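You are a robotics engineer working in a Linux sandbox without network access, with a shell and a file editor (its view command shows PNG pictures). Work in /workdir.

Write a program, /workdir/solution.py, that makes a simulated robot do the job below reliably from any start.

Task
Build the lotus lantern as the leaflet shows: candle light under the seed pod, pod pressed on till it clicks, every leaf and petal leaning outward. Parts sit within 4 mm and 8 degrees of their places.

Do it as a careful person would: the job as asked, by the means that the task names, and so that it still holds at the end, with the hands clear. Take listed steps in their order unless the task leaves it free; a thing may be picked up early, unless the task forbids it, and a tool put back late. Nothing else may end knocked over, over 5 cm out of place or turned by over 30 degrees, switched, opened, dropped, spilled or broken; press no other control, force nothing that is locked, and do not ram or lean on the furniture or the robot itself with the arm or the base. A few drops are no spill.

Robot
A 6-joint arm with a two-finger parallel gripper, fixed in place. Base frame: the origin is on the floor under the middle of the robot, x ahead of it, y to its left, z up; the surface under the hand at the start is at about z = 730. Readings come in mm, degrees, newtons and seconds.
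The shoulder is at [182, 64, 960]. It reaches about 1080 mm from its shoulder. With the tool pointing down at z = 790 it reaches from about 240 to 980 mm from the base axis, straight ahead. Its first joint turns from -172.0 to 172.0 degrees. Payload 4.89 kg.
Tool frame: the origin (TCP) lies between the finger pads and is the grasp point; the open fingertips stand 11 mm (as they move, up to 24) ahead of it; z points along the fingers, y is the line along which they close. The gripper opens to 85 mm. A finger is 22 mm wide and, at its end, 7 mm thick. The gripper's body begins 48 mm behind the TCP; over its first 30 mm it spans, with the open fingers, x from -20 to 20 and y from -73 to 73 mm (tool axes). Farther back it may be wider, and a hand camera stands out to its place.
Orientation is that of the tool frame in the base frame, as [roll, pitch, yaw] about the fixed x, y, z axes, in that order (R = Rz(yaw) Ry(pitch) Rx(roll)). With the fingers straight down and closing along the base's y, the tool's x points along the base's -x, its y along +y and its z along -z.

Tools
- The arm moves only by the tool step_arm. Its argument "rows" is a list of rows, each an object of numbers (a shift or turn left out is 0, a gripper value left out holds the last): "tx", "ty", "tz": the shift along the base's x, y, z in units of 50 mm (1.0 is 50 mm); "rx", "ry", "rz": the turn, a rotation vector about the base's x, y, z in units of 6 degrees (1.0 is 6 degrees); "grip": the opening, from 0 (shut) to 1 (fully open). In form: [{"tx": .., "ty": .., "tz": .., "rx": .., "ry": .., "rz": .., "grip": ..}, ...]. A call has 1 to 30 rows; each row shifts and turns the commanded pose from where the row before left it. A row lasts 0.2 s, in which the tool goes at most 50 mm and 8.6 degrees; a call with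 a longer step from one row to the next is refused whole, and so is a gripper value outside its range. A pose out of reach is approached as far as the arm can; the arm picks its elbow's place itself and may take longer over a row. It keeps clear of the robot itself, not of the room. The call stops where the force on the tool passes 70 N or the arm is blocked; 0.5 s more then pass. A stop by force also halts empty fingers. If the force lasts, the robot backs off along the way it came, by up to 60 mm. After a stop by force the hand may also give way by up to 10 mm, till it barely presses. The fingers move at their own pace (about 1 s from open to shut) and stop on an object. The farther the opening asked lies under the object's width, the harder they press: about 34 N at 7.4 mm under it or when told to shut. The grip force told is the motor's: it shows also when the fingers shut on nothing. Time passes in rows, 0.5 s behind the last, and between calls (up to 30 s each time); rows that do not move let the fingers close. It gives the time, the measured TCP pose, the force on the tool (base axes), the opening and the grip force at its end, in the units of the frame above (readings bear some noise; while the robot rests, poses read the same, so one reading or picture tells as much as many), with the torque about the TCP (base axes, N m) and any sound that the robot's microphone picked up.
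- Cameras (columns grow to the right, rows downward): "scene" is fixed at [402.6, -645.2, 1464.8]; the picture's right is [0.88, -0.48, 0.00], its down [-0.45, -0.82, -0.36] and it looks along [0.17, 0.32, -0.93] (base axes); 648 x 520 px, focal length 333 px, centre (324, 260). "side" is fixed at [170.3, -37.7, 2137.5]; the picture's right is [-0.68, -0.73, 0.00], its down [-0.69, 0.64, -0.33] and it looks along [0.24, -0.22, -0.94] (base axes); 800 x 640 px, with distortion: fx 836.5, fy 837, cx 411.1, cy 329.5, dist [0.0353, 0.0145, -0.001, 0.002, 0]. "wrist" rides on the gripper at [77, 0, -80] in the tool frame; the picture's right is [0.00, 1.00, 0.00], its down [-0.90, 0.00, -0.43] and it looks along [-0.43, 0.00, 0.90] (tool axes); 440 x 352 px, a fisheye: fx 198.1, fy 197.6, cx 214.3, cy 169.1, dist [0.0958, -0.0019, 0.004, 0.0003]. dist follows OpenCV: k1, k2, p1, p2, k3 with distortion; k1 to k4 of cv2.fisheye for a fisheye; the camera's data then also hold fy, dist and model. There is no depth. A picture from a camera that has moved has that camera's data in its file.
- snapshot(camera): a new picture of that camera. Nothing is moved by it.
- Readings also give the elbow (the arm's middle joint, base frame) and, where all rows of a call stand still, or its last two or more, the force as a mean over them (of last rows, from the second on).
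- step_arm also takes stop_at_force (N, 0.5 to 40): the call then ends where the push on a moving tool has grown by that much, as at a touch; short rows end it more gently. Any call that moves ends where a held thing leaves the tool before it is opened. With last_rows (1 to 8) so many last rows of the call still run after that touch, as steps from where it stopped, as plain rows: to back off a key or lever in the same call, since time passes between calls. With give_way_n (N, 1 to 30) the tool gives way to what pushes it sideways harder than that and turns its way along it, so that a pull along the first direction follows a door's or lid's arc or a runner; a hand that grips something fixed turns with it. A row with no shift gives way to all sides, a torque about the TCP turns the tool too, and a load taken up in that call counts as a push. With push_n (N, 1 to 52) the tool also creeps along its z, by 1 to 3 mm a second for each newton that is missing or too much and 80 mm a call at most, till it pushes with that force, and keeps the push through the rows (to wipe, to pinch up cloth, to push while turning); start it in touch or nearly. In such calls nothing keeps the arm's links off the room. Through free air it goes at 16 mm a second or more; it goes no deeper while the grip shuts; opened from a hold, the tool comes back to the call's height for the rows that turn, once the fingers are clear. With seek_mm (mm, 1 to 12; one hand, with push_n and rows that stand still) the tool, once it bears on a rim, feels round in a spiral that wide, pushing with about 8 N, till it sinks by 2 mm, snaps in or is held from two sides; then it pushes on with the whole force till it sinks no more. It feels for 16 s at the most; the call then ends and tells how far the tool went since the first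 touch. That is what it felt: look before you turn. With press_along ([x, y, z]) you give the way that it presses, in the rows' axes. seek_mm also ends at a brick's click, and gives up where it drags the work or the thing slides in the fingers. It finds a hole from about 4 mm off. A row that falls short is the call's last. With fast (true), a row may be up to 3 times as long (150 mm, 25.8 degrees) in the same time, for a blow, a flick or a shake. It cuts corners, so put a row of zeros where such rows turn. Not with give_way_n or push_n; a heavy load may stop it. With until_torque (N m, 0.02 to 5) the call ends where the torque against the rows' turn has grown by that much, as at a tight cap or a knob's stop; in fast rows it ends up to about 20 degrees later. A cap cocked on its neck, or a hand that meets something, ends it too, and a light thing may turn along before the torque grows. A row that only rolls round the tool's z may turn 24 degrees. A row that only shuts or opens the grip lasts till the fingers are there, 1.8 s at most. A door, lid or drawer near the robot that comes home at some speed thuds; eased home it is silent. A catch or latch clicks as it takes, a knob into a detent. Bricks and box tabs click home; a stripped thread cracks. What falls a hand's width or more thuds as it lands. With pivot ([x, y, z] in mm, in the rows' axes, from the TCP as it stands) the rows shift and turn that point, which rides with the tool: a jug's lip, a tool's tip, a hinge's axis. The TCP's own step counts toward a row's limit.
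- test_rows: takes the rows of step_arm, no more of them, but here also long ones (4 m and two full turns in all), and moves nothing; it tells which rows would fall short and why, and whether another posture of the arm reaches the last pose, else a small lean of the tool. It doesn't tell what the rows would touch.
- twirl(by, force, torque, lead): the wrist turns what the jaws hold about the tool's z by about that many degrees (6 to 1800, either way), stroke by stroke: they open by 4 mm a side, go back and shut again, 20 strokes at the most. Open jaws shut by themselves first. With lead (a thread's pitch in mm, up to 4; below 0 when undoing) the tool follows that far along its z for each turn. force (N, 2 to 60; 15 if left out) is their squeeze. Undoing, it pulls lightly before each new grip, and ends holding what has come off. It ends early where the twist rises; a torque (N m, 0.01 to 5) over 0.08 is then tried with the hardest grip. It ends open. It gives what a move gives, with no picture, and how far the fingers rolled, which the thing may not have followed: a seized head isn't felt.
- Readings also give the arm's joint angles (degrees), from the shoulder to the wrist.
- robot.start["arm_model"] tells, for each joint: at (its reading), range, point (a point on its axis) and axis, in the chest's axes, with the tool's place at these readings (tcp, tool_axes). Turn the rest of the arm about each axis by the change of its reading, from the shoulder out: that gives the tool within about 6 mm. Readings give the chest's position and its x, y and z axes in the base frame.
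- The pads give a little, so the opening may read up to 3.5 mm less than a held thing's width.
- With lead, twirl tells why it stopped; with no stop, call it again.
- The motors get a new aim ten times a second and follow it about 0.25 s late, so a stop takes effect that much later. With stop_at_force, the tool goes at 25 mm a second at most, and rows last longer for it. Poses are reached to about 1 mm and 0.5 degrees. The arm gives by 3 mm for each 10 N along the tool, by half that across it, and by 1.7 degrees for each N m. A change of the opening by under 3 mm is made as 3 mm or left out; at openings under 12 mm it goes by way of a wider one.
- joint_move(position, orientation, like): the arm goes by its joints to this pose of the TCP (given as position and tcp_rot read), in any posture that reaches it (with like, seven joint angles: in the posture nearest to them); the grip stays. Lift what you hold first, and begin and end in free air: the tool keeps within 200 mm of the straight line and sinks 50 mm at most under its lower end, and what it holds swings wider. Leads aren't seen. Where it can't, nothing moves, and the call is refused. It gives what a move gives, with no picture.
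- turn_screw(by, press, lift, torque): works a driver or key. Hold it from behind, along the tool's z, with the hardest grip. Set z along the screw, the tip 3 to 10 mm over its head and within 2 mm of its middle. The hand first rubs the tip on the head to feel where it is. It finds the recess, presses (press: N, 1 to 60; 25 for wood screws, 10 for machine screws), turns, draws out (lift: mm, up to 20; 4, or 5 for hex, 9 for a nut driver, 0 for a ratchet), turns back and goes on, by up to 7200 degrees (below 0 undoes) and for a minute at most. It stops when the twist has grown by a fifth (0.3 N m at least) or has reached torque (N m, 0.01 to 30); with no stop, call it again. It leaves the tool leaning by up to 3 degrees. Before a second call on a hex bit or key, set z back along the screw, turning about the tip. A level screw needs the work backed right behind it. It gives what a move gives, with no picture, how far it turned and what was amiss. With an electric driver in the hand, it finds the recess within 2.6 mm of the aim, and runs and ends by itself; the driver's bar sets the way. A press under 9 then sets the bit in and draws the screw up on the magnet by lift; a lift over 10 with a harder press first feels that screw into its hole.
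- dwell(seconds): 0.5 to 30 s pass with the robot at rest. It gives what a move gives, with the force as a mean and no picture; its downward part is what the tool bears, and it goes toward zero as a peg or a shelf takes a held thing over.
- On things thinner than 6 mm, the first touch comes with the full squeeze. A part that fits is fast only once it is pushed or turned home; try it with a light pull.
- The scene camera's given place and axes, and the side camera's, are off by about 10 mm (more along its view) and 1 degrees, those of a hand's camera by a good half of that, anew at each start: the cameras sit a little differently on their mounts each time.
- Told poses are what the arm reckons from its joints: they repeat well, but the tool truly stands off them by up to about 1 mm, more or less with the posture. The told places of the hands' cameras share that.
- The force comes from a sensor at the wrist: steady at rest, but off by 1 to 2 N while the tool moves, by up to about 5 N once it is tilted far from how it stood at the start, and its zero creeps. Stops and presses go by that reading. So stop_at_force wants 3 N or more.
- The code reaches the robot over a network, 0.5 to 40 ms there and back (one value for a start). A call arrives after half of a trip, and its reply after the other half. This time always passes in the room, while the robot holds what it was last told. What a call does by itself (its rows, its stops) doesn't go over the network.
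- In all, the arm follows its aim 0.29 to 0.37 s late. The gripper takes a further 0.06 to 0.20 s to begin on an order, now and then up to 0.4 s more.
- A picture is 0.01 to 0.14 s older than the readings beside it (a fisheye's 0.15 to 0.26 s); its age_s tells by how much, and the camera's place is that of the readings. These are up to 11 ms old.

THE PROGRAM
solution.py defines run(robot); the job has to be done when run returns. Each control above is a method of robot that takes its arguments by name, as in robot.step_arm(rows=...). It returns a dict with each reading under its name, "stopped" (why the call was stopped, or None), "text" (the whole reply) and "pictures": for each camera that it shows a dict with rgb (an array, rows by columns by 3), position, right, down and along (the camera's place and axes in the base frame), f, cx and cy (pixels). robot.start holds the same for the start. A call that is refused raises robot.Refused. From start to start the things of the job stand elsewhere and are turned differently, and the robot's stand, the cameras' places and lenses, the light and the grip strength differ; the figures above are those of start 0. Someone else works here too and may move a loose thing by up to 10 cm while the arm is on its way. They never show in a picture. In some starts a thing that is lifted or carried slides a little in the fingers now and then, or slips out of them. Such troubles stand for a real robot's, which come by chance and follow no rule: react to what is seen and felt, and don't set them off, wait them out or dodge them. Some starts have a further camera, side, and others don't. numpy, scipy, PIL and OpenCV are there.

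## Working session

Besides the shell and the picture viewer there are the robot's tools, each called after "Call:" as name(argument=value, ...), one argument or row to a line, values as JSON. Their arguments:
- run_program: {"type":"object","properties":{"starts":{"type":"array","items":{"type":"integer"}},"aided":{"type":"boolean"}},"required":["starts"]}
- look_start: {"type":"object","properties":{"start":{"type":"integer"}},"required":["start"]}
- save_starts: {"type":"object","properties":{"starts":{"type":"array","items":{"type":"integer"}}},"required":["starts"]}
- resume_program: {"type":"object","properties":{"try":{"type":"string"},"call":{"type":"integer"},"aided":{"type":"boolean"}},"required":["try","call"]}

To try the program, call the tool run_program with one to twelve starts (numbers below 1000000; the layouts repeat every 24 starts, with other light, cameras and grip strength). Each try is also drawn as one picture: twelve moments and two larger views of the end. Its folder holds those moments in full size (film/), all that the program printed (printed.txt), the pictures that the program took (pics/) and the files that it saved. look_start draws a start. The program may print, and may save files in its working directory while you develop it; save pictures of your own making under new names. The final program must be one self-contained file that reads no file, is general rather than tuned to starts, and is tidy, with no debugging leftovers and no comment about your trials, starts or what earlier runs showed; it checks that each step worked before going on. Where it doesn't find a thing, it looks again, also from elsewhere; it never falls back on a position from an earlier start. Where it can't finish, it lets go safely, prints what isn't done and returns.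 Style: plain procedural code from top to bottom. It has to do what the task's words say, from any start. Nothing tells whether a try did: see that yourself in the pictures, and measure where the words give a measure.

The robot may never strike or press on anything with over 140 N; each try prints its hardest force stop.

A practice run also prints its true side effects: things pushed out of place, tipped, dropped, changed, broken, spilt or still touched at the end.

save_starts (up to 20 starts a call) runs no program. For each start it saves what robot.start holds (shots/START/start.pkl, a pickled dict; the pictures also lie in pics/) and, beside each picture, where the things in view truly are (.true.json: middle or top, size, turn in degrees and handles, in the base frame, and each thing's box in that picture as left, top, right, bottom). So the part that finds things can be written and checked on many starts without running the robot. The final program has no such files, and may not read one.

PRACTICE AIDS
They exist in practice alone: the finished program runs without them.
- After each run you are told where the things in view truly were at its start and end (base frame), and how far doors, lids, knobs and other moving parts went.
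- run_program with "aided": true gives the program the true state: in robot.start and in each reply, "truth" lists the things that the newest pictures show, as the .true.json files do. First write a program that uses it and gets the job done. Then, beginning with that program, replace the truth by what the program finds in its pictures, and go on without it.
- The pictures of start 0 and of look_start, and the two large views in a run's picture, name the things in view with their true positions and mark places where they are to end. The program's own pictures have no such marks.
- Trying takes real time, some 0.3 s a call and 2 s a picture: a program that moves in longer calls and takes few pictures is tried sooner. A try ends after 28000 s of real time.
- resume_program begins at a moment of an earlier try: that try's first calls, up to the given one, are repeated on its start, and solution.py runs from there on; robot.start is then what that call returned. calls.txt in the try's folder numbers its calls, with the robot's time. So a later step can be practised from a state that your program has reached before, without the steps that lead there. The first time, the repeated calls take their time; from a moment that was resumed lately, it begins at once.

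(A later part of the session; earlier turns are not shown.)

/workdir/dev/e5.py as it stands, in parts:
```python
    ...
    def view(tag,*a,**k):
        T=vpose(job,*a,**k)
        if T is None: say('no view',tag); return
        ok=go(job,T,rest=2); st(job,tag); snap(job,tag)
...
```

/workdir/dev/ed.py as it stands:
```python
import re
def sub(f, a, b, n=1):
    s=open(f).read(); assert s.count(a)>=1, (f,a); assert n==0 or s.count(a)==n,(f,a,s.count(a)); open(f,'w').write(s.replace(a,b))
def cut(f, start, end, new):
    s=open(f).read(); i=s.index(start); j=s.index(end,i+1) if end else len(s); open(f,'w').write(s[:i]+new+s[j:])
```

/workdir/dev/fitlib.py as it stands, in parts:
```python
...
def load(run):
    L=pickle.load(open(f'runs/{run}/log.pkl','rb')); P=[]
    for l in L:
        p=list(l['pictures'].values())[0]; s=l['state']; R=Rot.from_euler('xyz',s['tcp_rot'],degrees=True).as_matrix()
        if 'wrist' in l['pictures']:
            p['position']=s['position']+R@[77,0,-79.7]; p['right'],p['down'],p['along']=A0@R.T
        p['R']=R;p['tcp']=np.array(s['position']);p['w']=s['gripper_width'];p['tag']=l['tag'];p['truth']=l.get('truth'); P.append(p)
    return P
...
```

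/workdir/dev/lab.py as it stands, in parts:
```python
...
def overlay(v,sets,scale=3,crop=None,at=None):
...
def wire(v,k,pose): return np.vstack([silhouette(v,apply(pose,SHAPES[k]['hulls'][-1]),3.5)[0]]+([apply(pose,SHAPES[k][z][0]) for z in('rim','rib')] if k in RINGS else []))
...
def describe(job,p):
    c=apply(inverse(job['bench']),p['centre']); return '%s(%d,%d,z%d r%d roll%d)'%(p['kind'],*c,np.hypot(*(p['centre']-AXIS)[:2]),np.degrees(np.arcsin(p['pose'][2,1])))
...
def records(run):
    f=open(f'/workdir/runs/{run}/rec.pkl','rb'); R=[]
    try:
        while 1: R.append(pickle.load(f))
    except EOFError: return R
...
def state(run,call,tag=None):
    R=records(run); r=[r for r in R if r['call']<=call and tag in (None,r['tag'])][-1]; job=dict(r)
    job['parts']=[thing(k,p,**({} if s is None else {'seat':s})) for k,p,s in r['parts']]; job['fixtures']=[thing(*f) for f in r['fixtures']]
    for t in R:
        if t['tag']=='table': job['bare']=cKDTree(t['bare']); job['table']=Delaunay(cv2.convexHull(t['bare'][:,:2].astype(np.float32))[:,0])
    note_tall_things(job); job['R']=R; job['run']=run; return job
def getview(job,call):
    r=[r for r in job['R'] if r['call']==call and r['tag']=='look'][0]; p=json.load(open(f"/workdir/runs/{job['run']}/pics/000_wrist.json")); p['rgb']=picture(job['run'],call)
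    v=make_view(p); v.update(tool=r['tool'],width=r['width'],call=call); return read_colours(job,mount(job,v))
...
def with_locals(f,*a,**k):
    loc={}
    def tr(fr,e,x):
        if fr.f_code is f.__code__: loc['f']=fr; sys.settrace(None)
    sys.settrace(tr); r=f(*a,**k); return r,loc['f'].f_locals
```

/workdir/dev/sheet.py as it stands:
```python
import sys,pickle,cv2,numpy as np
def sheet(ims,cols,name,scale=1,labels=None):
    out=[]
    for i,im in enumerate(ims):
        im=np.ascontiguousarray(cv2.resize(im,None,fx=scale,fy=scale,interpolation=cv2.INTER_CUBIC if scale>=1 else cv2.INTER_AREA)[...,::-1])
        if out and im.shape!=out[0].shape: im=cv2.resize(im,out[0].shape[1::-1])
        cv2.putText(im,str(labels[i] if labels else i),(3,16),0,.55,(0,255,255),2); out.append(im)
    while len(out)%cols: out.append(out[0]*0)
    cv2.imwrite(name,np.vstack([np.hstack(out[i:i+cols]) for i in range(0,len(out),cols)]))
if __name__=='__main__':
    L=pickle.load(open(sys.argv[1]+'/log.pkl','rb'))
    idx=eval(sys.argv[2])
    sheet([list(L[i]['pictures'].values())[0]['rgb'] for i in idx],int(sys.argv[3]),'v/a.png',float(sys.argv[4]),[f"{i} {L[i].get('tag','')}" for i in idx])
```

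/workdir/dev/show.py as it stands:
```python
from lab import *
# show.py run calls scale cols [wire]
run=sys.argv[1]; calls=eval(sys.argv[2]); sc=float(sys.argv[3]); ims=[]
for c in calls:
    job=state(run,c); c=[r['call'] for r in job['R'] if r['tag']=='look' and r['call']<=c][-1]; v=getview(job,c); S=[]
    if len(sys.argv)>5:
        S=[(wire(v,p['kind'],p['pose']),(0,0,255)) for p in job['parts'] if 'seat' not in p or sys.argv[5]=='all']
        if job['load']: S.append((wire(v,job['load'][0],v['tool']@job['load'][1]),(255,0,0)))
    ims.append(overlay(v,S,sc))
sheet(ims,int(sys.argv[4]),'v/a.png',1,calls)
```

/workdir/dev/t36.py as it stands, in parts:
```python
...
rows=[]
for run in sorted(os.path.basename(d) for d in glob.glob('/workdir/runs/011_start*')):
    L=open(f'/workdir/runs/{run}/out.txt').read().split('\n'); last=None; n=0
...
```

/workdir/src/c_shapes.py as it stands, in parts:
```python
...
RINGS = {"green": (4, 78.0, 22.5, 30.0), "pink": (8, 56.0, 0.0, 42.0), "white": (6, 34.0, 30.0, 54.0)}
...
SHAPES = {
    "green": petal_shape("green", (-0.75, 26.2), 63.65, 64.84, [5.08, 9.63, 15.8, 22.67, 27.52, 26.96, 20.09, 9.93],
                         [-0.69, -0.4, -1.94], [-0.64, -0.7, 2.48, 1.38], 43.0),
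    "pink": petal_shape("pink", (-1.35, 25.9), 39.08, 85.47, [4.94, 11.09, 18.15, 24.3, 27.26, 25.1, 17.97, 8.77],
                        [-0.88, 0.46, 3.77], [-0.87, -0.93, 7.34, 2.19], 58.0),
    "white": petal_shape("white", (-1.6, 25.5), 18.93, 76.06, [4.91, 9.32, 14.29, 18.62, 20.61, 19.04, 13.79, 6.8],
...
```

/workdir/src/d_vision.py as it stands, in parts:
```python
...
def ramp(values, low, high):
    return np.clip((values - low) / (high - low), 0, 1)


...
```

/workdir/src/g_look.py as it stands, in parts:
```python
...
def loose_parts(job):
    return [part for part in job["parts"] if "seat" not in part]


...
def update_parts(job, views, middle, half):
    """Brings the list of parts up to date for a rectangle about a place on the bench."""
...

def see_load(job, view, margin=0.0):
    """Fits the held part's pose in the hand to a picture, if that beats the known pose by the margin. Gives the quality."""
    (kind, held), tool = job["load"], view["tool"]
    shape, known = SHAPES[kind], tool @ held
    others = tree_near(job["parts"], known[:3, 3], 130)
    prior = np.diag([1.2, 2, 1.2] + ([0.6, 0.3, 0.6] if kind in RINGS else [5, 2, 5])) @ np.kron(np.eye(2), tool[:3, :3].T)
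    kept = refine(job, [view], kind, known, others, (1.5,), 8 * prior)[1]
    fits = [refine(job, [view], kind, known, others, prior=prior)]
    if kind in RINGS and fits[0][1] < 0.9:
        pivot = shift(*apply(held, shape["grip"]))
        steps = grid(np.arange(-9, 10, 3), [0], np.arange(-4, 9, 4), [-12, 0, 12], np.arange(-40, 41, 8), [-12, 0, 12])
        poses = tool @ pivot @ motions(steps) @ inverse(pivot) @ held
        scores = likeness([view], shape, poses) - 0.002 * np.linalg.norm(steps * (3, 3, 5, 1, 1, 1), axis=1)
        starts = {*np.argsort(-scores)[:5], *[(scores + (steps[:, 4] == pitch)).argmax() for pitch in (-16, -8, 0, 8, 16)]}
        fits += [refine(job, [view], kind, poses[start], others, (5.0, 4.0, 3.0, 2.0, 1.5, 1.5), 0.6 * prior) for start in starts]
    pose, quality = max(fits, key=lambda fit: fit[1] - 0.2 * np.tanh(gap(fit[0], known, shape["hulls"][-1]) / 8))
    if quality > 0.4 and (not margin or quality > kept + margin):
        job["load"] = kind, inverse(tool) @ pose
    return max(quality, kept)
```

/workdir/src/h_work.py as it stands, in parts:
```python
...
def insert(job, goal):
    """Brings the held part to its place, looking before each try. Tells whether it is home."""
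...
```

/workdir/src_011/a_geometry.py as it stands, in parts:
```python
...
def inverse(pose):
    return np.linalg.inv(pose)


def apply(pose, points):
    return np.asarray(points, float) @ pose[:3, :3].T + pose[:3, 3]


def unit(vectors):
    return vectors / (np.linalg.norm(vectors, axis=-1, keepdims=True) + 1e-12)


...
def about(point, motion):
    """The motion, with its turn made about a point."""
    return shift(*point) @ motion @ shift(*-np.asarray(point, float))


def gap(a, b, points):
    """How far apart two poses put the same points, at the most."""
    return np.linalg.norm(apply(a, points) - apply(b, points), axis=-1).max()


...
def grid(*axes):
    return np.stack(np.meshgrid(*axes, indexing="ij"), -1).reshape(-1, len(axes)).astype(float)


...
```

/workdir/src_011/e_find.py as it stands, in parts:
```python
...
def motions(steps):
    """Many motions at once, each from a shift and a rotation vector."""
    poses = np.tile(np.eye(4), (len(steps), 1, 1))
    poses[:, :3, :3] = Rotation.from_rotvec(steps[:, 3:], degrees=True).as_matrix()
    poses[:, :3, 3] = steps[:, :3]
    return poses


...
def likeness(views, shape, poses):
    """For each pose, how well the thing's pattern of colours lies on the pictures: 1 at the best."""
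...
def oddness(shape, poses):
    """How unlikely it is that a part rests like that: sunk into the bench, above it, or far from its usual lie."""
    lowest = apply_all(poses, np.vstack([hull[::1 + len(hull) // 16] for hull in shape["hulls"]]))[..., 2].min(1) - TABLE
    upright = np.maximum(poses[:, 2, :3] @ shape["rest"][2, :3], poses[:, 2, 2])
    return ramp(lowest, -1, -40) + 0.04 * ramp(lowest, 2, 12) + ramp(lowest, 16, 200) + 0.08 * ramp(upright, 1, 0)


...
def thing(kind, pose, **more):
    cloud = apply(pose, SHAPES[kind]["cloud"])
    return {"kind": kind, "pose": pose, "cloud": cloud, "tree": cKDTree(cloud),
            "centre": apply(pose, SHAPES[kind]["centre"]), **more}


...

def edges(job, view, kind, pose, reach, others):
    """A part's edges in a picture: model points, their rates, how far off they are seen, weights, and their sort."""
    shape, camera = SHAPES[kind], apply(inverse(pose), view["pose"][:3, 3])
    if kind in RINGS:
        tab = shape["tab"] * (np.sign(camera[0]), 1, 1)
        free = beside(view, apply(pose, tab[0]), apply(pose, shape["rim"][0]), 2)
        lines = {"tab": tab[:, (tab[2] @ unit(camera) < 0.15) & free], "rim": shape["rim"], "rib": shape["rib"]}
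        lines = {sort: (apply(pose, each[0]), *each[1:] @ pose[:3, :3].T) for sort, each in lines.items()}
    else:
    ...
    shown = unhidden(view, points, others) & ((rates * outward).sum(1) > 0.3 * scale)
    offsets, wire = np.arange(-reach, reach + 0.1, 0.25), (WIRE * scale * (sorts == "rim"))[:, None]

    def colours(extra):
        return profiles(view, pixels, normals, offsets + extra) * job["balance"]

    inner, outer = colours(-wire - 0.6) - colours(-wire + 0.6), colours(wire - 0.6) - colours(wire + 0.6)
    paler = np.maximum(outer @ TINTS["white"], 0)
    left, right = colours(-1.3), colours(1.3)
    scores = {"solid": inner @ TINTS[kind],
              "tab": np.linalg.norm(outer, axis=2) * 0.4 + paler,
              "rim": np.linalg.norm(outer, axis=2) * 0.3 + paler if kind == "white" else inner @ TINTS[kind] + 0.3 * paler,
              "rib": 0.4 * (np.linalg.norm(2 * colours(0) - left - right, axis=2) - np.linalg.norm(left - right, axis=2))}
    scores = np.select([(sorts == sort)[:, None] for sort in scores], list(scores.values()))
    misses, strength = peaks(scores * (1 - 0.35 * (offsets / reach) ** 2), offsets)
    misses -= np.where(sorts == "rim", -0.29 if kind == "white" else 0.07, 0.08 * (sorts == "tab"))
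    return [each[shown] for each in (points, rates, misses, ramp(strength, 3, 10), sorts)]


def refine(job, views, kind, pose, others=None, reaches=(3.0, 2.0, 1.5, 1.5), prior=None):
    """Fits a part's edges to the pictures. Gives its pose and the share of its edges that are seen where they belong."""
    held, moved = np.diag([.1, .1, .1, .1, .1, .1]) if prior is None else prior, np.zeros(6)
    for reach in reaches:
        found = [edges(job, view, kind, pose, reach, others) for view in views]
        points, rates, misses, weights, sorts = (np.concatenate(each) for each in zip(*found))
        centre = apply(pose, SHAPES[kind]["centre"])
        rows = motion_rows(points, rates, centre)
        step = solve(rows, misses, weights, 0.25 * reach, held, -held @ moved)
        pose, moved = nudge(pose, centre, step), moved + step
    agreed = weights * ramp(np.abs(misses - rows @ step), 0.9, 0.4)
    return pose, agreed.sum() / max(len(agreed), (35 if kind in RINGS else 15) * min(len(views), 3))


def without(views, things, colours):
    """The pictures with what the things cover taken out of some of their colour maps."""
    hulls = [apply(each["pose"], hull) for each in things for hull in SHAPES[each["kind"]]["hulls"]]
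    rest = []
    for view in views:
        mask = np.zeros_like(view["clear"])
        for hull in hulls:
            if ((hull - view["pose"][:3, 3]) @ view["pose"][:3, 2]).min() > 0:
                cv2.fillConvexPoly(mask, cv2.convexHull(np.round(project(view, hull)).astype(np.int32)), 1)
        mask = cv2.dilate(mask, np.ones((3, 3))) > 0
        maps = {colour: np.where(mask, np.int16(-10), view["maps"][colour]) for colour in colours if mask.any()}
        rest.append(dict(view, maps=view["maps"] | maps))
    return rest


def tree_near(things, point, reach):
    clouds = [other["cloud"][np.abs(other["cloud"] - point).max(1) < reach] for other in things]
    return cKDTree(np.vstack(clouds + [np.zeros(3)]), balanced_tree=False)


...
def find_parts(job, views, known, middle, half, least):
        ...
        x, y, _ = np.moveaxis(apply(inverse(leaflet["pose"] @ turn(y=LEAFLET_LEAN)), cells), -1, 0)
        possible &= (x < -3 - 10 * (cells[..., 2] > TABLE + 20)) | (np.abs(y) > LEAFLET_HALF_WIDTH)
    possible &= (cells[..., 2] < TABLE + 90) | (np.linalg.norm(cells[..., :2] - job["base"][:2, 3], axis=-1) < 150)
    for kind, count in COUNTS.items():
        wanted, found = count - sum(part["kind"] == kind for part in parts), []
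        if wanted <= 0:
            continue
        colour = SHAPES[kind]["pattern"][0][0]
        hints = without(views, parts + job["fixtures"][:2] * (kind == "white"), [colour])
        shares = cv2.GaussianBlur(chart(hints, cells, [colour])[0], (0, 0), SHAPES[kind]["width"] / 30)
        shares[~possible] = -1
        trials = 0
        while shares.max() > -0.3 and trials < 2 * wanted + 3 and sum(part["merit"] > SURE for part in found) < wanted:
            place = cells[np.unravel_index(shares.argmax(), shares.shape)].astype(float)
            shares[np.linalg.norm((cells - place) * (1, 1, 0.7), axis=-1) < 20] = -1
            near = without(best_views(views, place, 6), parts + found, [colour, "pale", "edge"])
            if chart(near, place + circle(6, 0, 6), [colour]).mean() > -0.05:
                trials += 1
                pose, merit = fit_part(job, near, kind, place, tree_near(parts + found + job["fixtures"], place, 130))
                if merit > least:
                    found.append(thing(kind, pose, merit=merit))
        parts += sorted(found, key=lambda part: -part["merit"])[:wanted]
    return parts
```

View /workdir/v/a.png

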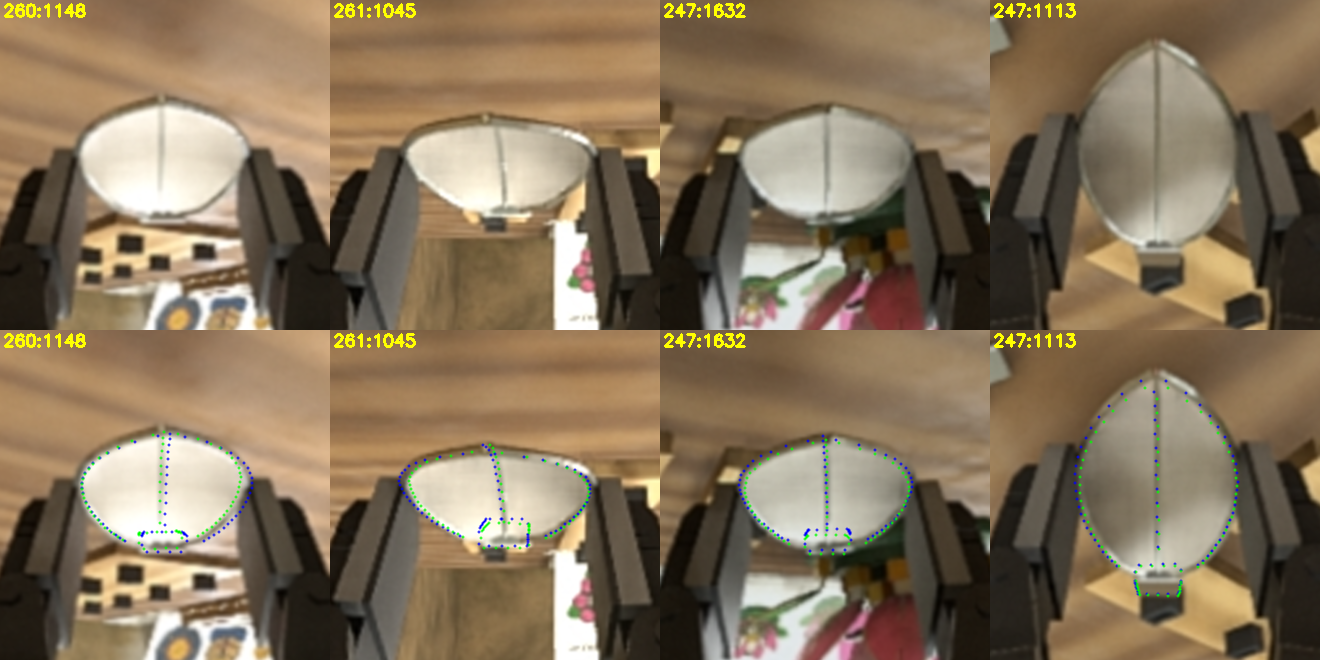

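```bash
cd /workdir && cat > dev/t40.py <<'E'
from lab import *
import lab,re,inspect
# white in-hand: all looks of holds whose first press worked; the prior at the take is taken as the truth
F='/workdir/dev/t40.pkl'
if not os.path.exists(F):
  S=[]
  for run in sorted(os.path.basename(d) for d in glob.glob('/workdir/runs/011_start*')):
    R=records(run); n=9
    for r in R:
        if r['tag']=='task': n=0 if r['plan']['purpose']=='fit' and r['part'][0]=='white' else 9
        if r['tag']=='load' and n<3 and r['call']<2400:
            if n==0: prior=r['prior']; c0=r['call']
            n+=1
            if (run[-3:],c0) in (('249',1456),('249',1690)): continue
            job=state(run,r['call'],'load'); v=getview(job,r['call']); v['maps']={k:v['maps'][k].astype(np.int8) for k in ('white','edge','pale')}
            S.append((run[-3:],r['call'],n,prior,v,job['balance'],[(p['kind'],p['pose']) for p in job['parts'] if np.linalg.norm(p['centre']-v['tool'][:3,3])<170]))
  pickle.dump(S,open(F,'wb'))
S=pickle.load(open(F,'rb'))
def test(name):
    A=[]
    for run,c,n,prior,v,bal,parts in S:
        v=dict(v,maps={k:m.astype(np.int16) for k,m in v['maps'].items()})
        job={'balance':bal,'parts':[thing(*p) for p in parts],'load':('white',prior)}
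        q,l=with_locals(lab.see_load,job,v); d=inverse(v['tool']@prior)@l['pose']; A.append(np.r_[n,l['kept'],l['quality'],d[:3,3],int(run),c])
    A=np.array(A); print(name)
    for n in (1,2,3):
        B=A[A[:,0]==n]; e=np.hypot(B[:,3],B[:,4]); print('  ',n,len(B),'kept %.2f q %.2f q10 %.2f'%(np.median(B[:,1]),np.median(B[:,2]),np.percentile(B[:,2],10)),'med',np.median(B[:,3:6],0),'xy50/90/max',np.percentile(e,[50,90,100]),'n>2: %d'%(e>2).sum(),'|z|90/max',np.percentile(abs(B[:,5]),[90,100]))
    return A
if __name__=='__main__':
    src=open('/workdir/src/e_find.py').read(); src=src[src.index('def edges'):src.index('def refine')]
    old='np.linalg.norm(outer, axis=2) * 0.3 + paler if kind == "white"'
    test('now')
    for w,bias in ((0.6,0.0),(0.9,0.0),(0.6,-0.2)):
        new='(np.sqrt(np.linalg.norm(outer, axis=2) * 0.3 + paler)+%f*np.sqrt(np.linalg.norm(inner, axis=2) * 0.3))**2 if kind == "white"'%w
        exec(src.replace(old,new).replace('-0.29',str(bias)),lab.__dict__); test((w,bias))
E
time python3 dev/t40.py
```

```text
now
   1 56 kept 0.59 q 0.82 q10 0.65 med [-0.2   0.12 -0.07] xy50/90/max [0.57 1.59 2.54] n>2: 3 |z|90/max [2.37 8.19]
   2 53 kept 0.47 q 0.76 q10 0.54 med [ 0.1   0.21 -0.05] xy50/90/max [ 0.74  2.73 21.93] n>2: 8 |z|90/max [2.88 8.19]
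   3 53 kept 0.48 q 0.75 q10 0.56 med [ 0.09  0.32 -0.04] xy50/90/max [0.78 2.09 2.56] n>2: 6 |z|90/max [5.08 7.7 ]
(0.6, 0.0)
   1 56 kept 0.56 q 0.84 q10 0.69 med [ 0.15  0.15 -0.22] xy50/90/max [0.7  1.88 4.16] n>2: 5 |z|90/max [2.87 8.45]
   2 53 kept 0.53 q 0.78 q10 0.60 med [ 0.14  0.25 -0.11] xy50/90/max [0.69 1.67 6.25] n>2: 3 |z|90/max [2.56 4.42]
   3 53 kept 0.52 q 0.78 q10 0.68 med [ 0.17  0.22 -0.13] xy50/90/max [0.73 1.57 3.33] n>2: 2 |z|90/max [2.74 7.06]
(0.9, 0.0)
   1 56 kept 0.58 q 0.84 q10 0.73 med [ 0.31  0.07 -0.23] xy50/90/max [0.78 2.06 5.83] n>2: 6 |z|90/max [3.6  7.88]
   2 53 kept 0.54 q 0.78 q10 0.64 med [ 0.05  0.22 -0.07] xy50/90/max [0.75 1.68 6.02] n>2: 5 |z|90/max [2.68 9.  ]
   3 53 kept 0.54 q 0.78 q10 0.66 med [ 0.14  0.27 -0.11] xy50/90/max [0.71 1.79 4.26] n>2: 4 |z|90/max [1.75 6.93]
(0.6, -0.2)
   1 56 kept 0.61 q 0.84 q10 0.69 med [-0.04  0.14 -0.08] xy50/90/max [0.58 1.81 3.04] n>2: 6 |z|90/max [2.35 7.63]
   2 53 kept 0.54 q 0.81 q10 0.63 med [-0.12  0.26  0.04] xy50/90/max [0.7  1.77 6.1 ] n>2: 5 |z|90/max [1.95 6.55]
   3 53 kept 0.55 q 0.79 q10 0.67 med [-0.03  0.27 -0.05] xy50/90/max [0.79 1.73 3.4 ] n>2: 3 |z|90/max [2.39 6.92]
real	1m1.108s
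user	1m0.074s
sys	0m0.972s
```

```bash
cd /workdir && cat > /tmp/p2.py <<'E'
import sys; sys.path.insert(0,'dev')
from ed import *
cut('src/g_look.py','def see_load',None,
'''def see_load(job, view, margin=0.0):
    """Fits the held part's pose in the hand to a picture, if that beats the known pose by the margin. Gives the quality.

    A white petal's rim is too vague to tell its distance from the camera, so that is left as it is.
    """
    (kind, held), tool = job["load"], view["tool"]
    shape, known = SHAPES[kind], tool @ held
    others, pivot = tree_near(job["parts"], known[:3, 3], 130), apply(held, shape["grip"])
    blind = np.r_[unit(pivot - job["eye"][:3, 3]), 0, 0, 0] * (kind == "white")
    prior = np.vstack([np.diag([1.2, 2, 1.2] + ([0.6, 0.3, 0.6] if kind in RINGS else [5, 2, 5])), 10 * blind])
    prior = prior @ np.kron(np.eye(2), tool[:3, :3].T)
    kept = refine(job, [view], kind, known, others, (1.5,), 8 * prior)[1]
    fits = [refine(job, [view], kind, known, others, prior=prior)]
    if kind in RINGS and fits[0][1] < 0.9:
        steps = grid(np.arange(-9, 10, 3), [0], np.arange(-4, 9, 4), [-12, 0, 12], np.arange(-40, 41, 8), [-12, 0, 12])
        steps -= np.outer(steps @ blind, blind)
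        poses = tool @ about(pivot, motions(steps)) @ held
        scores = likeness([view], shape, poses) - 0.002 * np.linalg.norm(steps * (3, 3, 5, 1, 1, 1), axis=1)
        starts = {*np.argsort(-scores)[:5], *[(scores + (steps[:, 4] == pitch)).argmax() for pitch in (-16, -8, 0, 8, 16)]}
        fits += [refine(job, [view], kind, poses[start], others, (5.0, 4.0, 3.0, 2.0, 1.5, 1.5), 0.6 * prior) for start in starts]
    pose, quality = max(fits, key=lambda fit: fit[1] - 0.2 * np.tanh(gap(fit[0], known, shape["hulls"][-1]) / 8))
    if quality > 0.4 and (not margin or quality > kept + margin):
        job["load"] = kind, inverse(tool) @ pose
    return max(quality, kept)
''')
E
python3 /tmp/p2.py; cat > /tmp/x.py <<'E'
import sys; sys.path.insert(0,'/workdir/dev')
from t40 import *
A=test('blind'); print(A[np.hypot(A[:,3],A[:,4])>2])
src=open('/workdir/src/e_find.py').read(); src=src[src.index('def edges'):src.index('def refine')]
old='np.linalg.norm(outer, axis=2) * 0.3 + paler if kind == "white"'
for w,bias in ((0.6,-0.1),(0.6,-0.25)):
    new='(np.sqrt(np.linalg.norm(outer, axis=2) * 0.3 + paler)+%f*np.sqrt(np.linalg.norm(inner, axis=2) * 0.3))**2 if kind == "white"'%w
    exec(src.replace(old,new).replace('-0.29',str(bias)),lab.__dict__); test((w,bias))
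E
python3 /tmp/x.py
```

```text
Traceback (most recent call last):
  File "/tmp/x.py", line 3, in <module>
    A=test('blind'); print(A[np.hypot(A[:,3],A[:,4])>2])
  File "/workdir/dev/t40.py", line 24, in test
    q,l=with_locals(lab.see_load,job,v); d=inverse(v['tool']@prior)@l['pose']; A.append(np.r_[n,l['kept'],l['quality'],d[:3,3],int(run),c])
        ~~~~~~~~~~~^^^^^^^^^^^^^^^^^^^^
  File "/workdir/dev/lab.py", line 90, in with_locals
    sys.settrace(tr); r=f(*a,**k); return r,loc['f'].f_locals
                        ~^^^^^^^^
  File "/workdir/src/g_look.py", line 259, in see_load
    blind = np.r_[unit(pivot - job["eye"][:3, 3]), 0, 0, 0] * (kind == "white")
                               ~~~^^^^^^^
KeyError: 'eye'
```

```bash
cd /workdir && sed -i "s/job={'balance':bal,/job={'eye':inverse(v['tool'])@v['pose'],'balance':bal,/" dev/t40.py && python3 /tmp/x.py
```

```text
blind
   1 56 kept 0.59 q 0.81 q10 0.65 med [ 0.01  0.06 -0.01] xy50/90/max [0.59 1.62 3.29] n>2: 3 |z|90/max [0.53 1.28]
   2 53 kept 0.47 q 0.73 q10 0.54 med [ 0.09  0.27 -0.04] xy50/90/max [0.73 2.08 4.2 ] n>2: 6 |z|90/max [0.77 2.63]
   3 53 kept 0.48 q 0.72 q10 0.56 med [0.15 0.34 0.03] xy50/90/max [0.77 2.71 9.69] n>2: 7 |z|90/max [0.53 3.84]
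[[   2.      0.45    0.69    1.74    1.59   -0.04  243.   1105.  ]
 [   1.      0.16    0.56   -1.22    1.91    0.35  243.   1336.  ]
 [   3.      0.46    0.64    3.04   -0.79   -0.58  246.    971.  ]
 [   3.      0.69    0.89    3.45    0.42   -0.27  247.   1080.  ]
 [   2.      0.67    0.77    2.21    0.16   -0.17  247.   1172.  ]
 [   2.      0.36    0.7    -4.14    0.72    1.16  247.   1398.  ]
 [   3.      0.33    0.61    4.08    2.95   -0.29  247.   1400.  ]
 [   3.      0.35    0.85   -2.49   -0.55    0.37  247.   2230.  ]
 [   2.      0.37    0.54    2.93    0.4    -0.62  249.   2001.  ]
 [   1.      0.31    0.68    3.14   -0.64   -0.73  249.   2095.  ]
 [   3.      0.38    0.84   -9.68   -0.44    3.84  260.   1112.  ]
 [   1.      0.29    0.56    2.41   -2.23   -0.16  260.   1148.  ]
 [   2.      0.47    0.73   -1.73    1.67    1.08  260.   1150.  ]
 [   2.      0.69    0.77    1.8     1.12   -0.24  261.    893.  ]
 [   3.      0.15    0.9    -2.6     0.88    0.9   261.    934.  ]
 [   3.      0.31    0.58    2.64    1.53   -0.54  261.   1012.  ]]
(0.6, -0.1)
   1 56 kept 0.58 q 0.84 q10 0.70 med [ 0.11  0.13 -0.01] xy50/90/max [0.61 1.27 3.85] n>2: 2 |z|90/max [0.46 1.45]
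   2 53 kept 0.53 q 0.79 q10 0.63 med [0.12 0.2  0.02] xy50/90/max [0.79 1.71 6.1 ] n>2: 4 |z|90/max [0.69 2.98]
   3 53 kept 0.53 q 0.79 q10 0.63 med [0.21 0.26 0.01] xy50/90/max [0.74 1.76 4.99] n>2: 3 |z|90/max [0.82 3.11]
(0.6, -0.25)
   1 56 kept 0.62 q 0.84 q10 0.70 med [-0.06  0.13  0.01] xy50/90/max [0.56 1.35 3.38] n>2: 2 |z|90/max [0.44 1.37]
   2 53 kept 0.55 q 0.80 q10 0.62 med [-0.12  0.21  0.09] xy50/90/max [0.84 1.77 6.86] n>2: 4 |z|90/max [0.86 2.6 ]
   3 53 kept 0.56 q 0.79 q10 0.67 med [-0.04  0.25  0.08] xy50/90/max [0.72 1.93 4.41] n>2: 4 |z|90/max [0.61 2.69]
```

```bash
cd /workdir && cat > /tmp/p3.py <<'E'
import sys; sys.path.insert(0,'dev')
from ed import *
sub('src/e_find.py','''    left, right = colours(-1.3), colours(1.3)
''','''    left, right = colours(-1.3), colours(1.3)
    # From close by, the wire round a white blade shows both its edges.
    both = np.sqrt(np.linalg.norm(outer, axis=2) * 0.3 + paler) + ramp(wire, 1, 1.25) * np.sqrt(np.linalg.norm(inner, axis=2) * 0.11)
''')
sub('src/e_find.py','"rim": np.linalg.norm(outer, axis=2) * 0.3 + paler if kind','"rim": both ** 2 if kind')
E
python3 /tmp/p3.py; python3 -c "
import sys; sys.path.insert(0,'/workdir/dev')
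from t40 import *
A=test('new'); print(A[np.hypot(A[:,3],A[:,4])>2])"; python3 dev/show.py 011_start247 "[1117,1119,1121,1147,1149,1151,1153,1155]" 1.1 4 >/dev/null; awk '$1>=1113 && $1<=1170' runs/011_start247/out.txt | cut -c1-200
```

```text
new
   1 56 kept 0.61 q 0.82 q10 0.68 med [-0.14  0.05  0.05] xy50/90/max [0.56 1.24 4.85] n>2: 3 |z|90/max [0.52 1.41]
   2 53 kept 0.54 q 0.79 q10 0.60 med [-0.2   0.22  0.07] xy50/90/max [0.84 1.85 6.28] n>2: 5 |z|90/max [0.65 2.71]
   3 53 kept 0.54 q 0.77 q10 0.65 med [0.08 0.25 0.09] xy50/90/max [0.66 1.67 3.51] n>2: 4 |z|90/max [0.41 2.91]
[[   1.      0.62    0.73    3.85   -1.37   -1.41  243.   1143.  ]
 [   3.      0.33    0.8    -2.85   -0.68    1.08  243.   1227.  ]
 [   1.      0.23    0.66   -0.25    2.11    0.05  243.   1336.  ]
 [   2.      0.77    0.9     2.86    0.22   -0.24  247.   1172.  ]
 [   2.      0.42    0.6    -2.67    0.4     0.69  247.   1398.  ]
 [   3.      0.38    0.69    2.91    0.21   -0.3   247.   1400.  ]
 [   3.      0.41    0.84   -2.23   -0.72    0.38  247.   2230.  ]
 [   2.      0.32    0.73    6.22    0.86   -1.54  249.   1925.  ]
 [   2.      0.48    0.62    2.41    0.43   -0.49  249.   2001.  ]
 [   3.      0.04    0.57   -3.31   -1.18    2.02  249.   2099.  ]
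 [   1.      0.34    0.62    4.39   -2.06   -1.04  260.   1148.  ]
 [   2.      0.47    0.78   -1.73    1.68    1.07  260.   1150.  ]]
1113 1704    load q0.72/k0.70 [ 0.5 -0.3 -0.3] [-0.5 -0.8 -1.5]
1113 1704   take True w 40.8
1114 1708   !! stopped in row 18: the held thing left the tool; the commanded pose is now the measured one [] [0.5, 0.8, -1.8] 22.0
1115 1709   FIT False white (3, 46.8)
1121 1716  SURVEY ['white(-204,-362,z6 r815 t71)', 'white(-295,-261,z6 r684 t71)', 'white(-400,-210,z7 r594 t71)']
1161 1774  TASK white(-295,-261,z6 r684 t72) fit c3.0 w41 o56 lean28 t44T m1.83 cpu123
1163 1778   approach True q0.87 s1.0 [0.1 0.5 0. ]
1169 1786    load q0.82/k0.73 [-0.5 -0.2  0.2] [-0.1  0.6  0.6]
1169 1786   take True w 40.8
```

View /workdir/v/a.png

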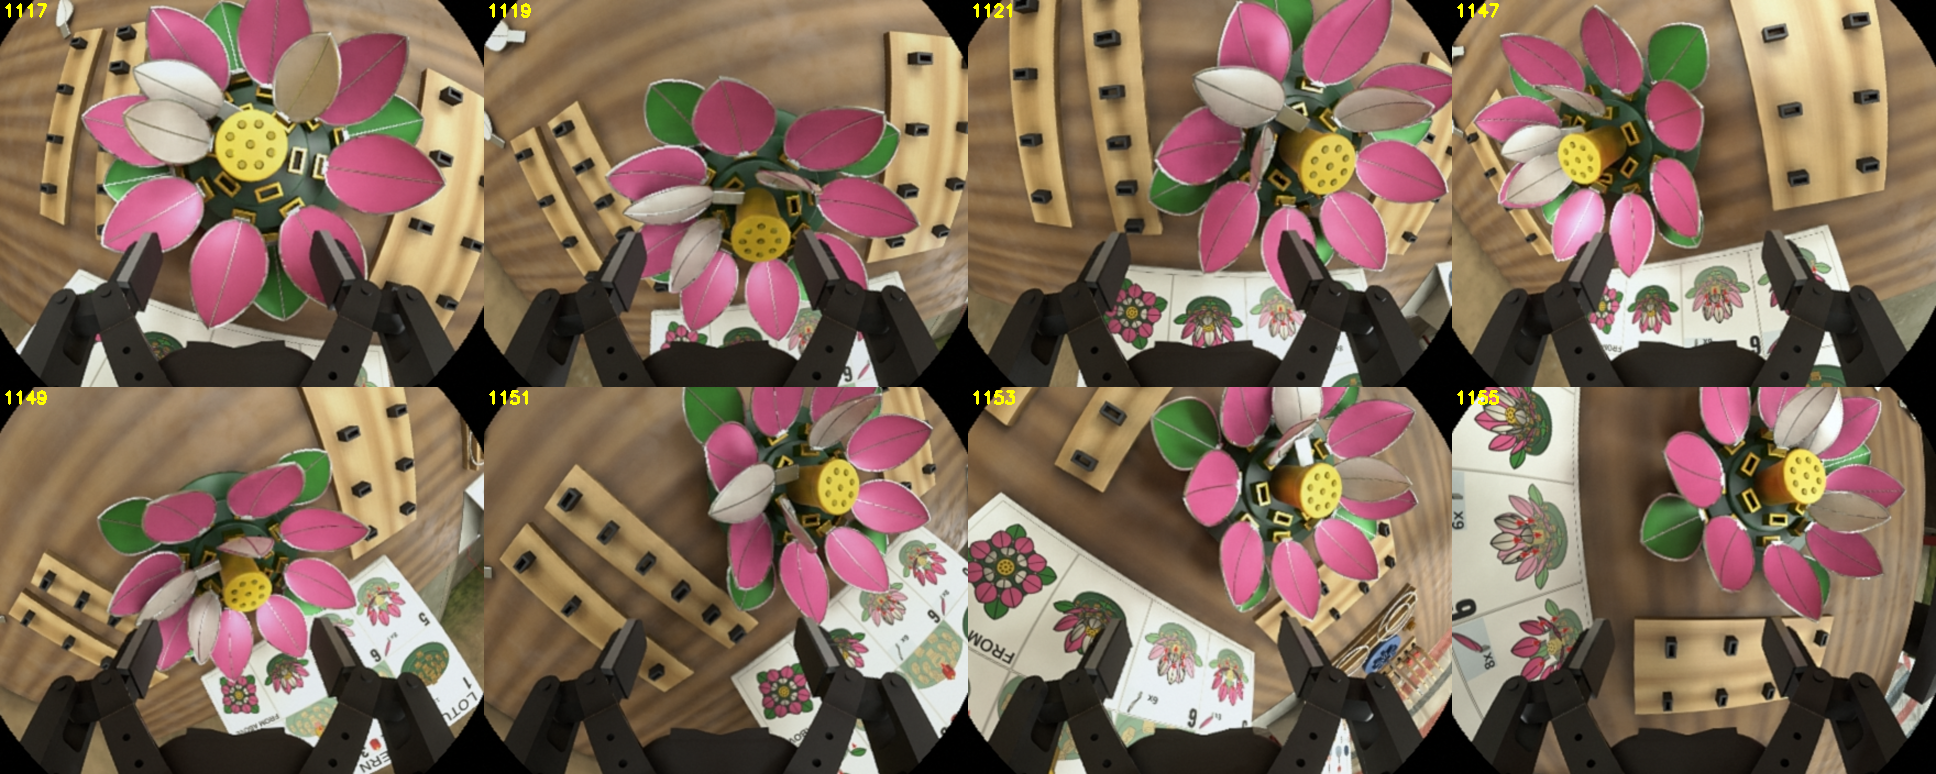

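```bash
cd /workdir && cat > dev/t41.py <<'E'
from lab import *
import lab
# replay an update: t41.py run call
run,c=sys.argv[1],int(sys.argv[2]); R=records(run); u=[r for r in R if r['tag']=='update' and r['call']==c][-1]
job=state(run,c,'look'); V=[getview(job,k) for k in u['views']]; n0=len(job['parts'])
f=lab.fit_part
def g(job,views,kind,place,others):
    r,l=with_locals(f,job,views,kind,place,others); P=r[0]
    print(kind,'place',apply(inverse(job['bench']),place),'->',describe(job,thing(kind,P)),'merit %.2f lik %.2f odd %.2f'%(r[1],likeness(views,SHAPES[kind],P[None])[0],oddness(SHAPES[kind],P[None],*([job] if oddness.__code__.co_argcount>2 else []))[0]),l['qualities']); return r
lab.fit_part=g
t=time.time(); update_parts(job,V,u['middle'],u['half']); print(n0,len(job['parts']),time.time()-t,[describe(job,p) for p in loose_parts(job)])
sheet([overlay(v,[(wire(v,p['kind'],p['pose']),(0,0,255)) for p in loose_parts(job)],1.1) for v in V[:4]],4,'v/a.png',1,u['views'][:4])
E
python3 dev/t41.py 011_start247 1121; python3 dev/t41.py 011_start247 1155
```

```text
white place [-38.48 -80.32  88.23] -> white(-35,-78,z80 r715 roll15) merit 0.52 lik 0.27 odd 0.09 [0.23 0.33 0.29 0.23 0.24]
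white place [-26.48 -50.32  50.23] -> white(-27,-45,z56 r702 roll4) merit 0.58 lik 0.23 odd 0.00 [0.36 0.34 0.28 0.32 0.3 ]
white place [-32.48 -86.32  61.23] -> white(-36,-89,z56 r720 roll10) merit 0.46 lik 0.18 odd 0.01 [0.29 0.29 0.19 0.18 0.09]
white place [-32.48 -62.32  72.23] -> white(-27,-44,z57 r701 roll-1) merit 0.65 lik 0.22 odd 0.00 [0.39 0.44 0.29 0.3  0.2 ]
white place [-38.48 -74.32   6.23] -> white(-19,-67,z18 r721 roll-10) merit 0.27 lik 0.12 odd 0.03 [0.28 0.18 0.14 0.07 0.14]
white place [-38.48 -80.32  88.23] -> white(-35,-78,z80 r715 roll15) merit 0.52 lik 0.27 odd 0.09 [0.23 0.33 0.29 0.23 0.24]
white place [-26.48 -50.32  50.23] -> white(-27,-45,z56 r702 roll4) merit 0.58 lik 0.23 odd 0.00 [0.36 0.34 0.28 0.32 0.3 ]
white place [-32.48 -86.32  61.23] -> white(-36,-89,z56 r720 roll10) merit 0.46 lik 0.18 odd 0.01 [0.29 0.29 0.19 0.18 0.09]
white place [-32.48 -62.32  72.23] -> white(-27,-44,z57 r701 roll-1) merit 0.65 lik 0.22 odd 0.00 [0.39 0.44 0.29 0.3  0.2 ]
white place [-38.48 -74.32   6.23] -> white(-19,-67,z18 r721 roll-10) merit 0.27 lik 0.12 odd 0.03 [0.28 0.18 0.14 0.07 0.14]
19 19 1.5762438774108887 ['white(-204,-362,z6 r815 roll0)', 'white(-295,-261,z6 r684 roll2)', 'white(-400,-210,z7 r594 roll-1)']
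white place [-25.97 -61.79  61.23] -> white(-32,-74,z58 r715 roll-7) merit 0.46 lik 0.14 odd 0.01 [0.34 0.33 0.29 0.3  0.19]
white place [-37.97 -79.79  88.23] -> white(-36,-76,z75 r713 roll-4) merit 0.64 lik 0.24 odd 0.06 [0.32 0.46 0.26 0.29 0.38]
white place [-31.97 -43.79  72.23] -> white(-26,-36,z54 r698 roll-4) merit 0.52 lik 0.16 odd 0.00 [0.36 0.28 0.28 0.23 0.31]
white place [-31.97 -79.79  50.23] -> white(-32,-75,z59 r715 roll-2) merit 0.55 lik 0.15 odd 0.01 [0.33 0.4  0.31 0.28 0.36]
white place [-37.97 -61.79 104.23] -> white(-35,-72,z74 r711 roll-16) merit 0.45 lik 0.17 odd 0.06 [0.29 0.27 0.34 0.23 0.36]
white place [-25.97 -61.79  61.23] -> white(-32,-74,z58 r715 roll-7) merit 0.46 lik 0.14 odd 0.01 [0.34 0.33 0.29 0.3  0.19]
white place [-37.97 -79.79  88.23] -> white(-36,-76,z75 r713 roll-4) merit 0.64 lik 0.24 odd 0.06 [0.32 0.46 0.26 0.29 0.38]
white place [-31.97 -43.79  72.23] -> white(-26,-36,z54 r698 roll-4) merit 0.52 lik 0.16 odd 0.00 [0.36 0.28 0.28 0.23 0.31]
white place [-31.97 -79.79  50.23] -> white(-32,-75,z59 r715 roll-2) merit 0.55 lik 0.15 odd 0.01 [0.33 0.4  0.31 0.28 0.36]
white place [-37.97 -61.79 104.23] -> white(-35,-72,z74 r711 roll-16) merit 0.45 lik 0.17 odd 0.06 [0.29 0.27 0.34 0.23 0.36]
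19 19 1.9982659816741943 ['white(-205,-361,z6 r815 roll-2)', 'white(-295,-261,z5 r684 roll-2)', 'white(-400,-209,z5 r593 roll-1)']
```

```bash
cd /workdir && grep -l "parts{n}.pkl" dev/*.py; cat dev/t11.py | head -20; grep -n "find_parts" dev/*.py | cut -c1-200
```

```text
dev/lab.py
dev/t14.py
dev/t15.py
dev/t16.py
dev/t17.py
dev/t18.py
dev/t19.py
from lab import *
ims=[]
A={k:[] for k in ('green','pink','white','wood','base','rack')}
for n in range(24):
    job,V=calibrated(n); W=[]
    for v in V[8:]:
        P=apply(job['base'],grid(np.arange(-330,180,10),np.arange(-450,420,10),[0])); u=project(v,P); ok=sample(v['clear'],u)>0
        W.append(np.median(tones(sample(v['rgb'],u[ok])),0))
    W=np.array(W); w0=np.median(W,0)
    if n%3==0: print(n,w0,W.std(0))
    for v,w in zip(V[8:],W):
        w=np.r_[w0[:2],w[2]]
        def add(k,P):
            u=project(v,P); ok=(sample(v['clear'],u)>0)&(np.linalg.norm(P-v['pose'][:3,3],axis=1)<380); A[k].append(tones(sample(v['rgb'],u[ok]))-w)
        for p in true_parts(job):
            if abs(p['t']['tilt']-SHAPES[p['kind']]['rest_tilt'])<1 and p['t']['centre'][2]<737: add(p['kind'],apply(p['pose'],SHAPES[p['kind']]['skin']))
        add('wood',apply(job['base'],grid([-350,-335,-320],np.arange(-450,420,15),[0]))); add('base',apply(job['base'],circle(22,40,20)))
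        add('rack',apply(job['base'],grid(np.arange(-100,100,10),[225],[12])))
for k in A: print(k); print(np.percentile(np.vstack(A[k]),[.5,3,15,50,85,97,99.5],axis=0).T)
L=pickle.load(open('runs/004_start0/log.pkl','rb')); job,_=calibrated(0)
dev/t14.py:4:    P=find_parts(job,V[3:],[],apply(job['bench'],[-30,-40,0]),(370,500))
```

```bash
cd /workdir && cat > /tmp/p4.py <<'E'
import sys; sys.path.insert(0,'dev')
from ed import *
sub('src/e_find.py','''def without(views, things, colours):
    """The pictures with what the things cover taken out of some of their colour maps."""
    hulls = [apply(each["pose"], hull) for each in things for hull in SHAPES[each["kind"]]["hulls"]]
    rest = []
''','''def without(views, things, kind):
    """The pictures, blank where known things could be taken for a kind of part. Blades of other colours can't."""
    hulls = [apply(each["pose"], hull) for each in things
             for hull in SHAPES[each["kind"]]["hulls"][each["kind"] in RINGS and each["kind"] != kind:]]
    colours, rest = {colour for colour, _, _ in SHAPES[kind]["pattern"]}, []
''')
sub('src/e_find.py','''(kind == "white"), [colour])''','''(kind == "white"), kind)''')
sub('src/e_find.py','''parts + found, [colour, "pale", "edge"])''','''parts + found, kind)''')
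E
python3 /tmp/p4.py; python3 dev/t41.py 011_start247 1155;  python3 dev/t41.py 011_start247 1121
```

```text
white place [-37.97 -61.79  88.23] -> white(-33,-59,z73 r705 roll7) merit 0.55 lik 0.27 odd 0.04 [0.24 0.25 0.33 0.26 0.31]
white place [-31.97 -55.79  61.23] -> white(-28,-49,z71 r704 roll-5) merit 0.65 lik 0.26 odd 0.05 [0.44 0.3  0.29 0.29 0.29]
white place [-37.97 -79.79  72.23] -> white(-26,-78,z59 r722 roll-16) merit 0.63 lik 0.26 odd 0.01 [0.39 0.32 0.34 0.38 0.23]
white place [-37.97 -37.79  72.23] -> white(-27,-39,z58 r699 roll-3) merit 0.59 lik 0.24 odd 0.01 [0.36 0.28 0.35 0.37 0.37]
white place [-25.97 -73.79  50.23] -> white(-25,-79,z58 r723 roll-16) merit 0.59 lik 0.17 odd 0.01 [0.42 0.25 0.26 0.26 0.25]
white place [-37.97 -61.79  88.23] -> white(-33,-59,z73 r705 roll7) merit 0.55 lik 0.27 odd 0.04 [0.24 0.25 0.33 0.26 0.31]
white place [-31.97 -55.79  61.23] -> white(-28,-49,z71 r704 roll-5) merit 0.65 lik 0.26 odd 0.05 [0.44 0.3  0.29 0.29 0.29]
white place [-37.97 -79.79  72.23] -> white(-26,-78,z59 r722 roll-16) merit 0.63 lik 0.26 odd 0.01 [0.39 0.32 0.34 0.38 0.23]
white place [-37.97 -37.79  72.23] -> white(-27,-39,z58 r699 roll-3) merit 0.59 lik 0.24 odd 0.01 [0.36 0.28 0.35 0.37 0.37]
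white place [-25.97 -73.79  50.23] -> white(-25,-79,z58 r723 roll-16) merit 0.59 lik 0.17 odd 0.01 [0.42 0.25 0.26 0.26 0.25]
19 19 2.357789993286133 ['white(-205,-361,z6 r815 roll-2)', 'white(-295,-261,z5 r684 roll-2)', 'white(-400,-209,z5 r593 roll-1)']
white place [-38.48 -68.32  72.23] -> white(-38,-65,z70 r705 roll-4) merit 0.64 lik 0.28 odd 0.04 [0.24 0.28 0.21 0.39 0.35]
white place [-32.48 -50.32  61.23] -> white(-35,-56,z74 r702 roll-2) merit 0.61 lik 0.32 odd 0.06 [0.35 0.29 0.34 0.33 0.27]
white place [-26.48 -62.32  39.23] -> white(-35,-53,z70 r700 roll-5) merit 0.63 lik 0.32 odd 0.04 [0.35 0.19 0.26 0.16 0.23]
white place [-38.48 -44.32  88.23] -> white(-36,-54,z76 r700 roll4) merit 0.69 lik 0.34 odd 0.09 [0.3  0.43 0.27 0.33]
white place [-32.48 -80.32  50.23] -> white(-30,-82,z61 r721 roll-9) merit 0.68 lik 0.35 odd 0.01 [0.34 0.25 0.19 0.22 0.31]
white place [-38.48 -68.32  72.23] -> white(-38,-65,z70 r705 roll-4) merit 0.64 lik 0.28 odd 0.04 [0.24 0.28 0.21 0.39 0.35]
white place [-32.48 -50.32  61.23] -> white(-35,-56,z74 r702 roll-2) merit 0.61 lik 0.32 odd 0.06 [0.35 0.29 0.34 0.33 0.27]
white place [-26.48 -62.32  39.23] -> white(-35,-53,z70 r700 roll-5) merit 0.63 lik 0.32 odd 0.04 [0.35 0.19 0.26 0.16 0.23]
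white place [-38.48 -44.32  88.23] -> white(-36,-54,z76 r700 roll4) merit 0.69 lik 0.34 odd 0.09 [0.3  0.43 0.27 0.33]
white place [-32.48 -80.32  50.23] -> white(-30,-82,z61 r721 roll-9) merit 0.68 lik 0.35 odd 0.01 [0.34 0.25 0.19 0.22 0.31]
19 19 1.6846685409545898 ['white(-204,-362,z6 r815 roll0)', 'white(-295,-261,z6 r684 roll2)', 'white(-400,-210,z7 r594 roll-1)']
```

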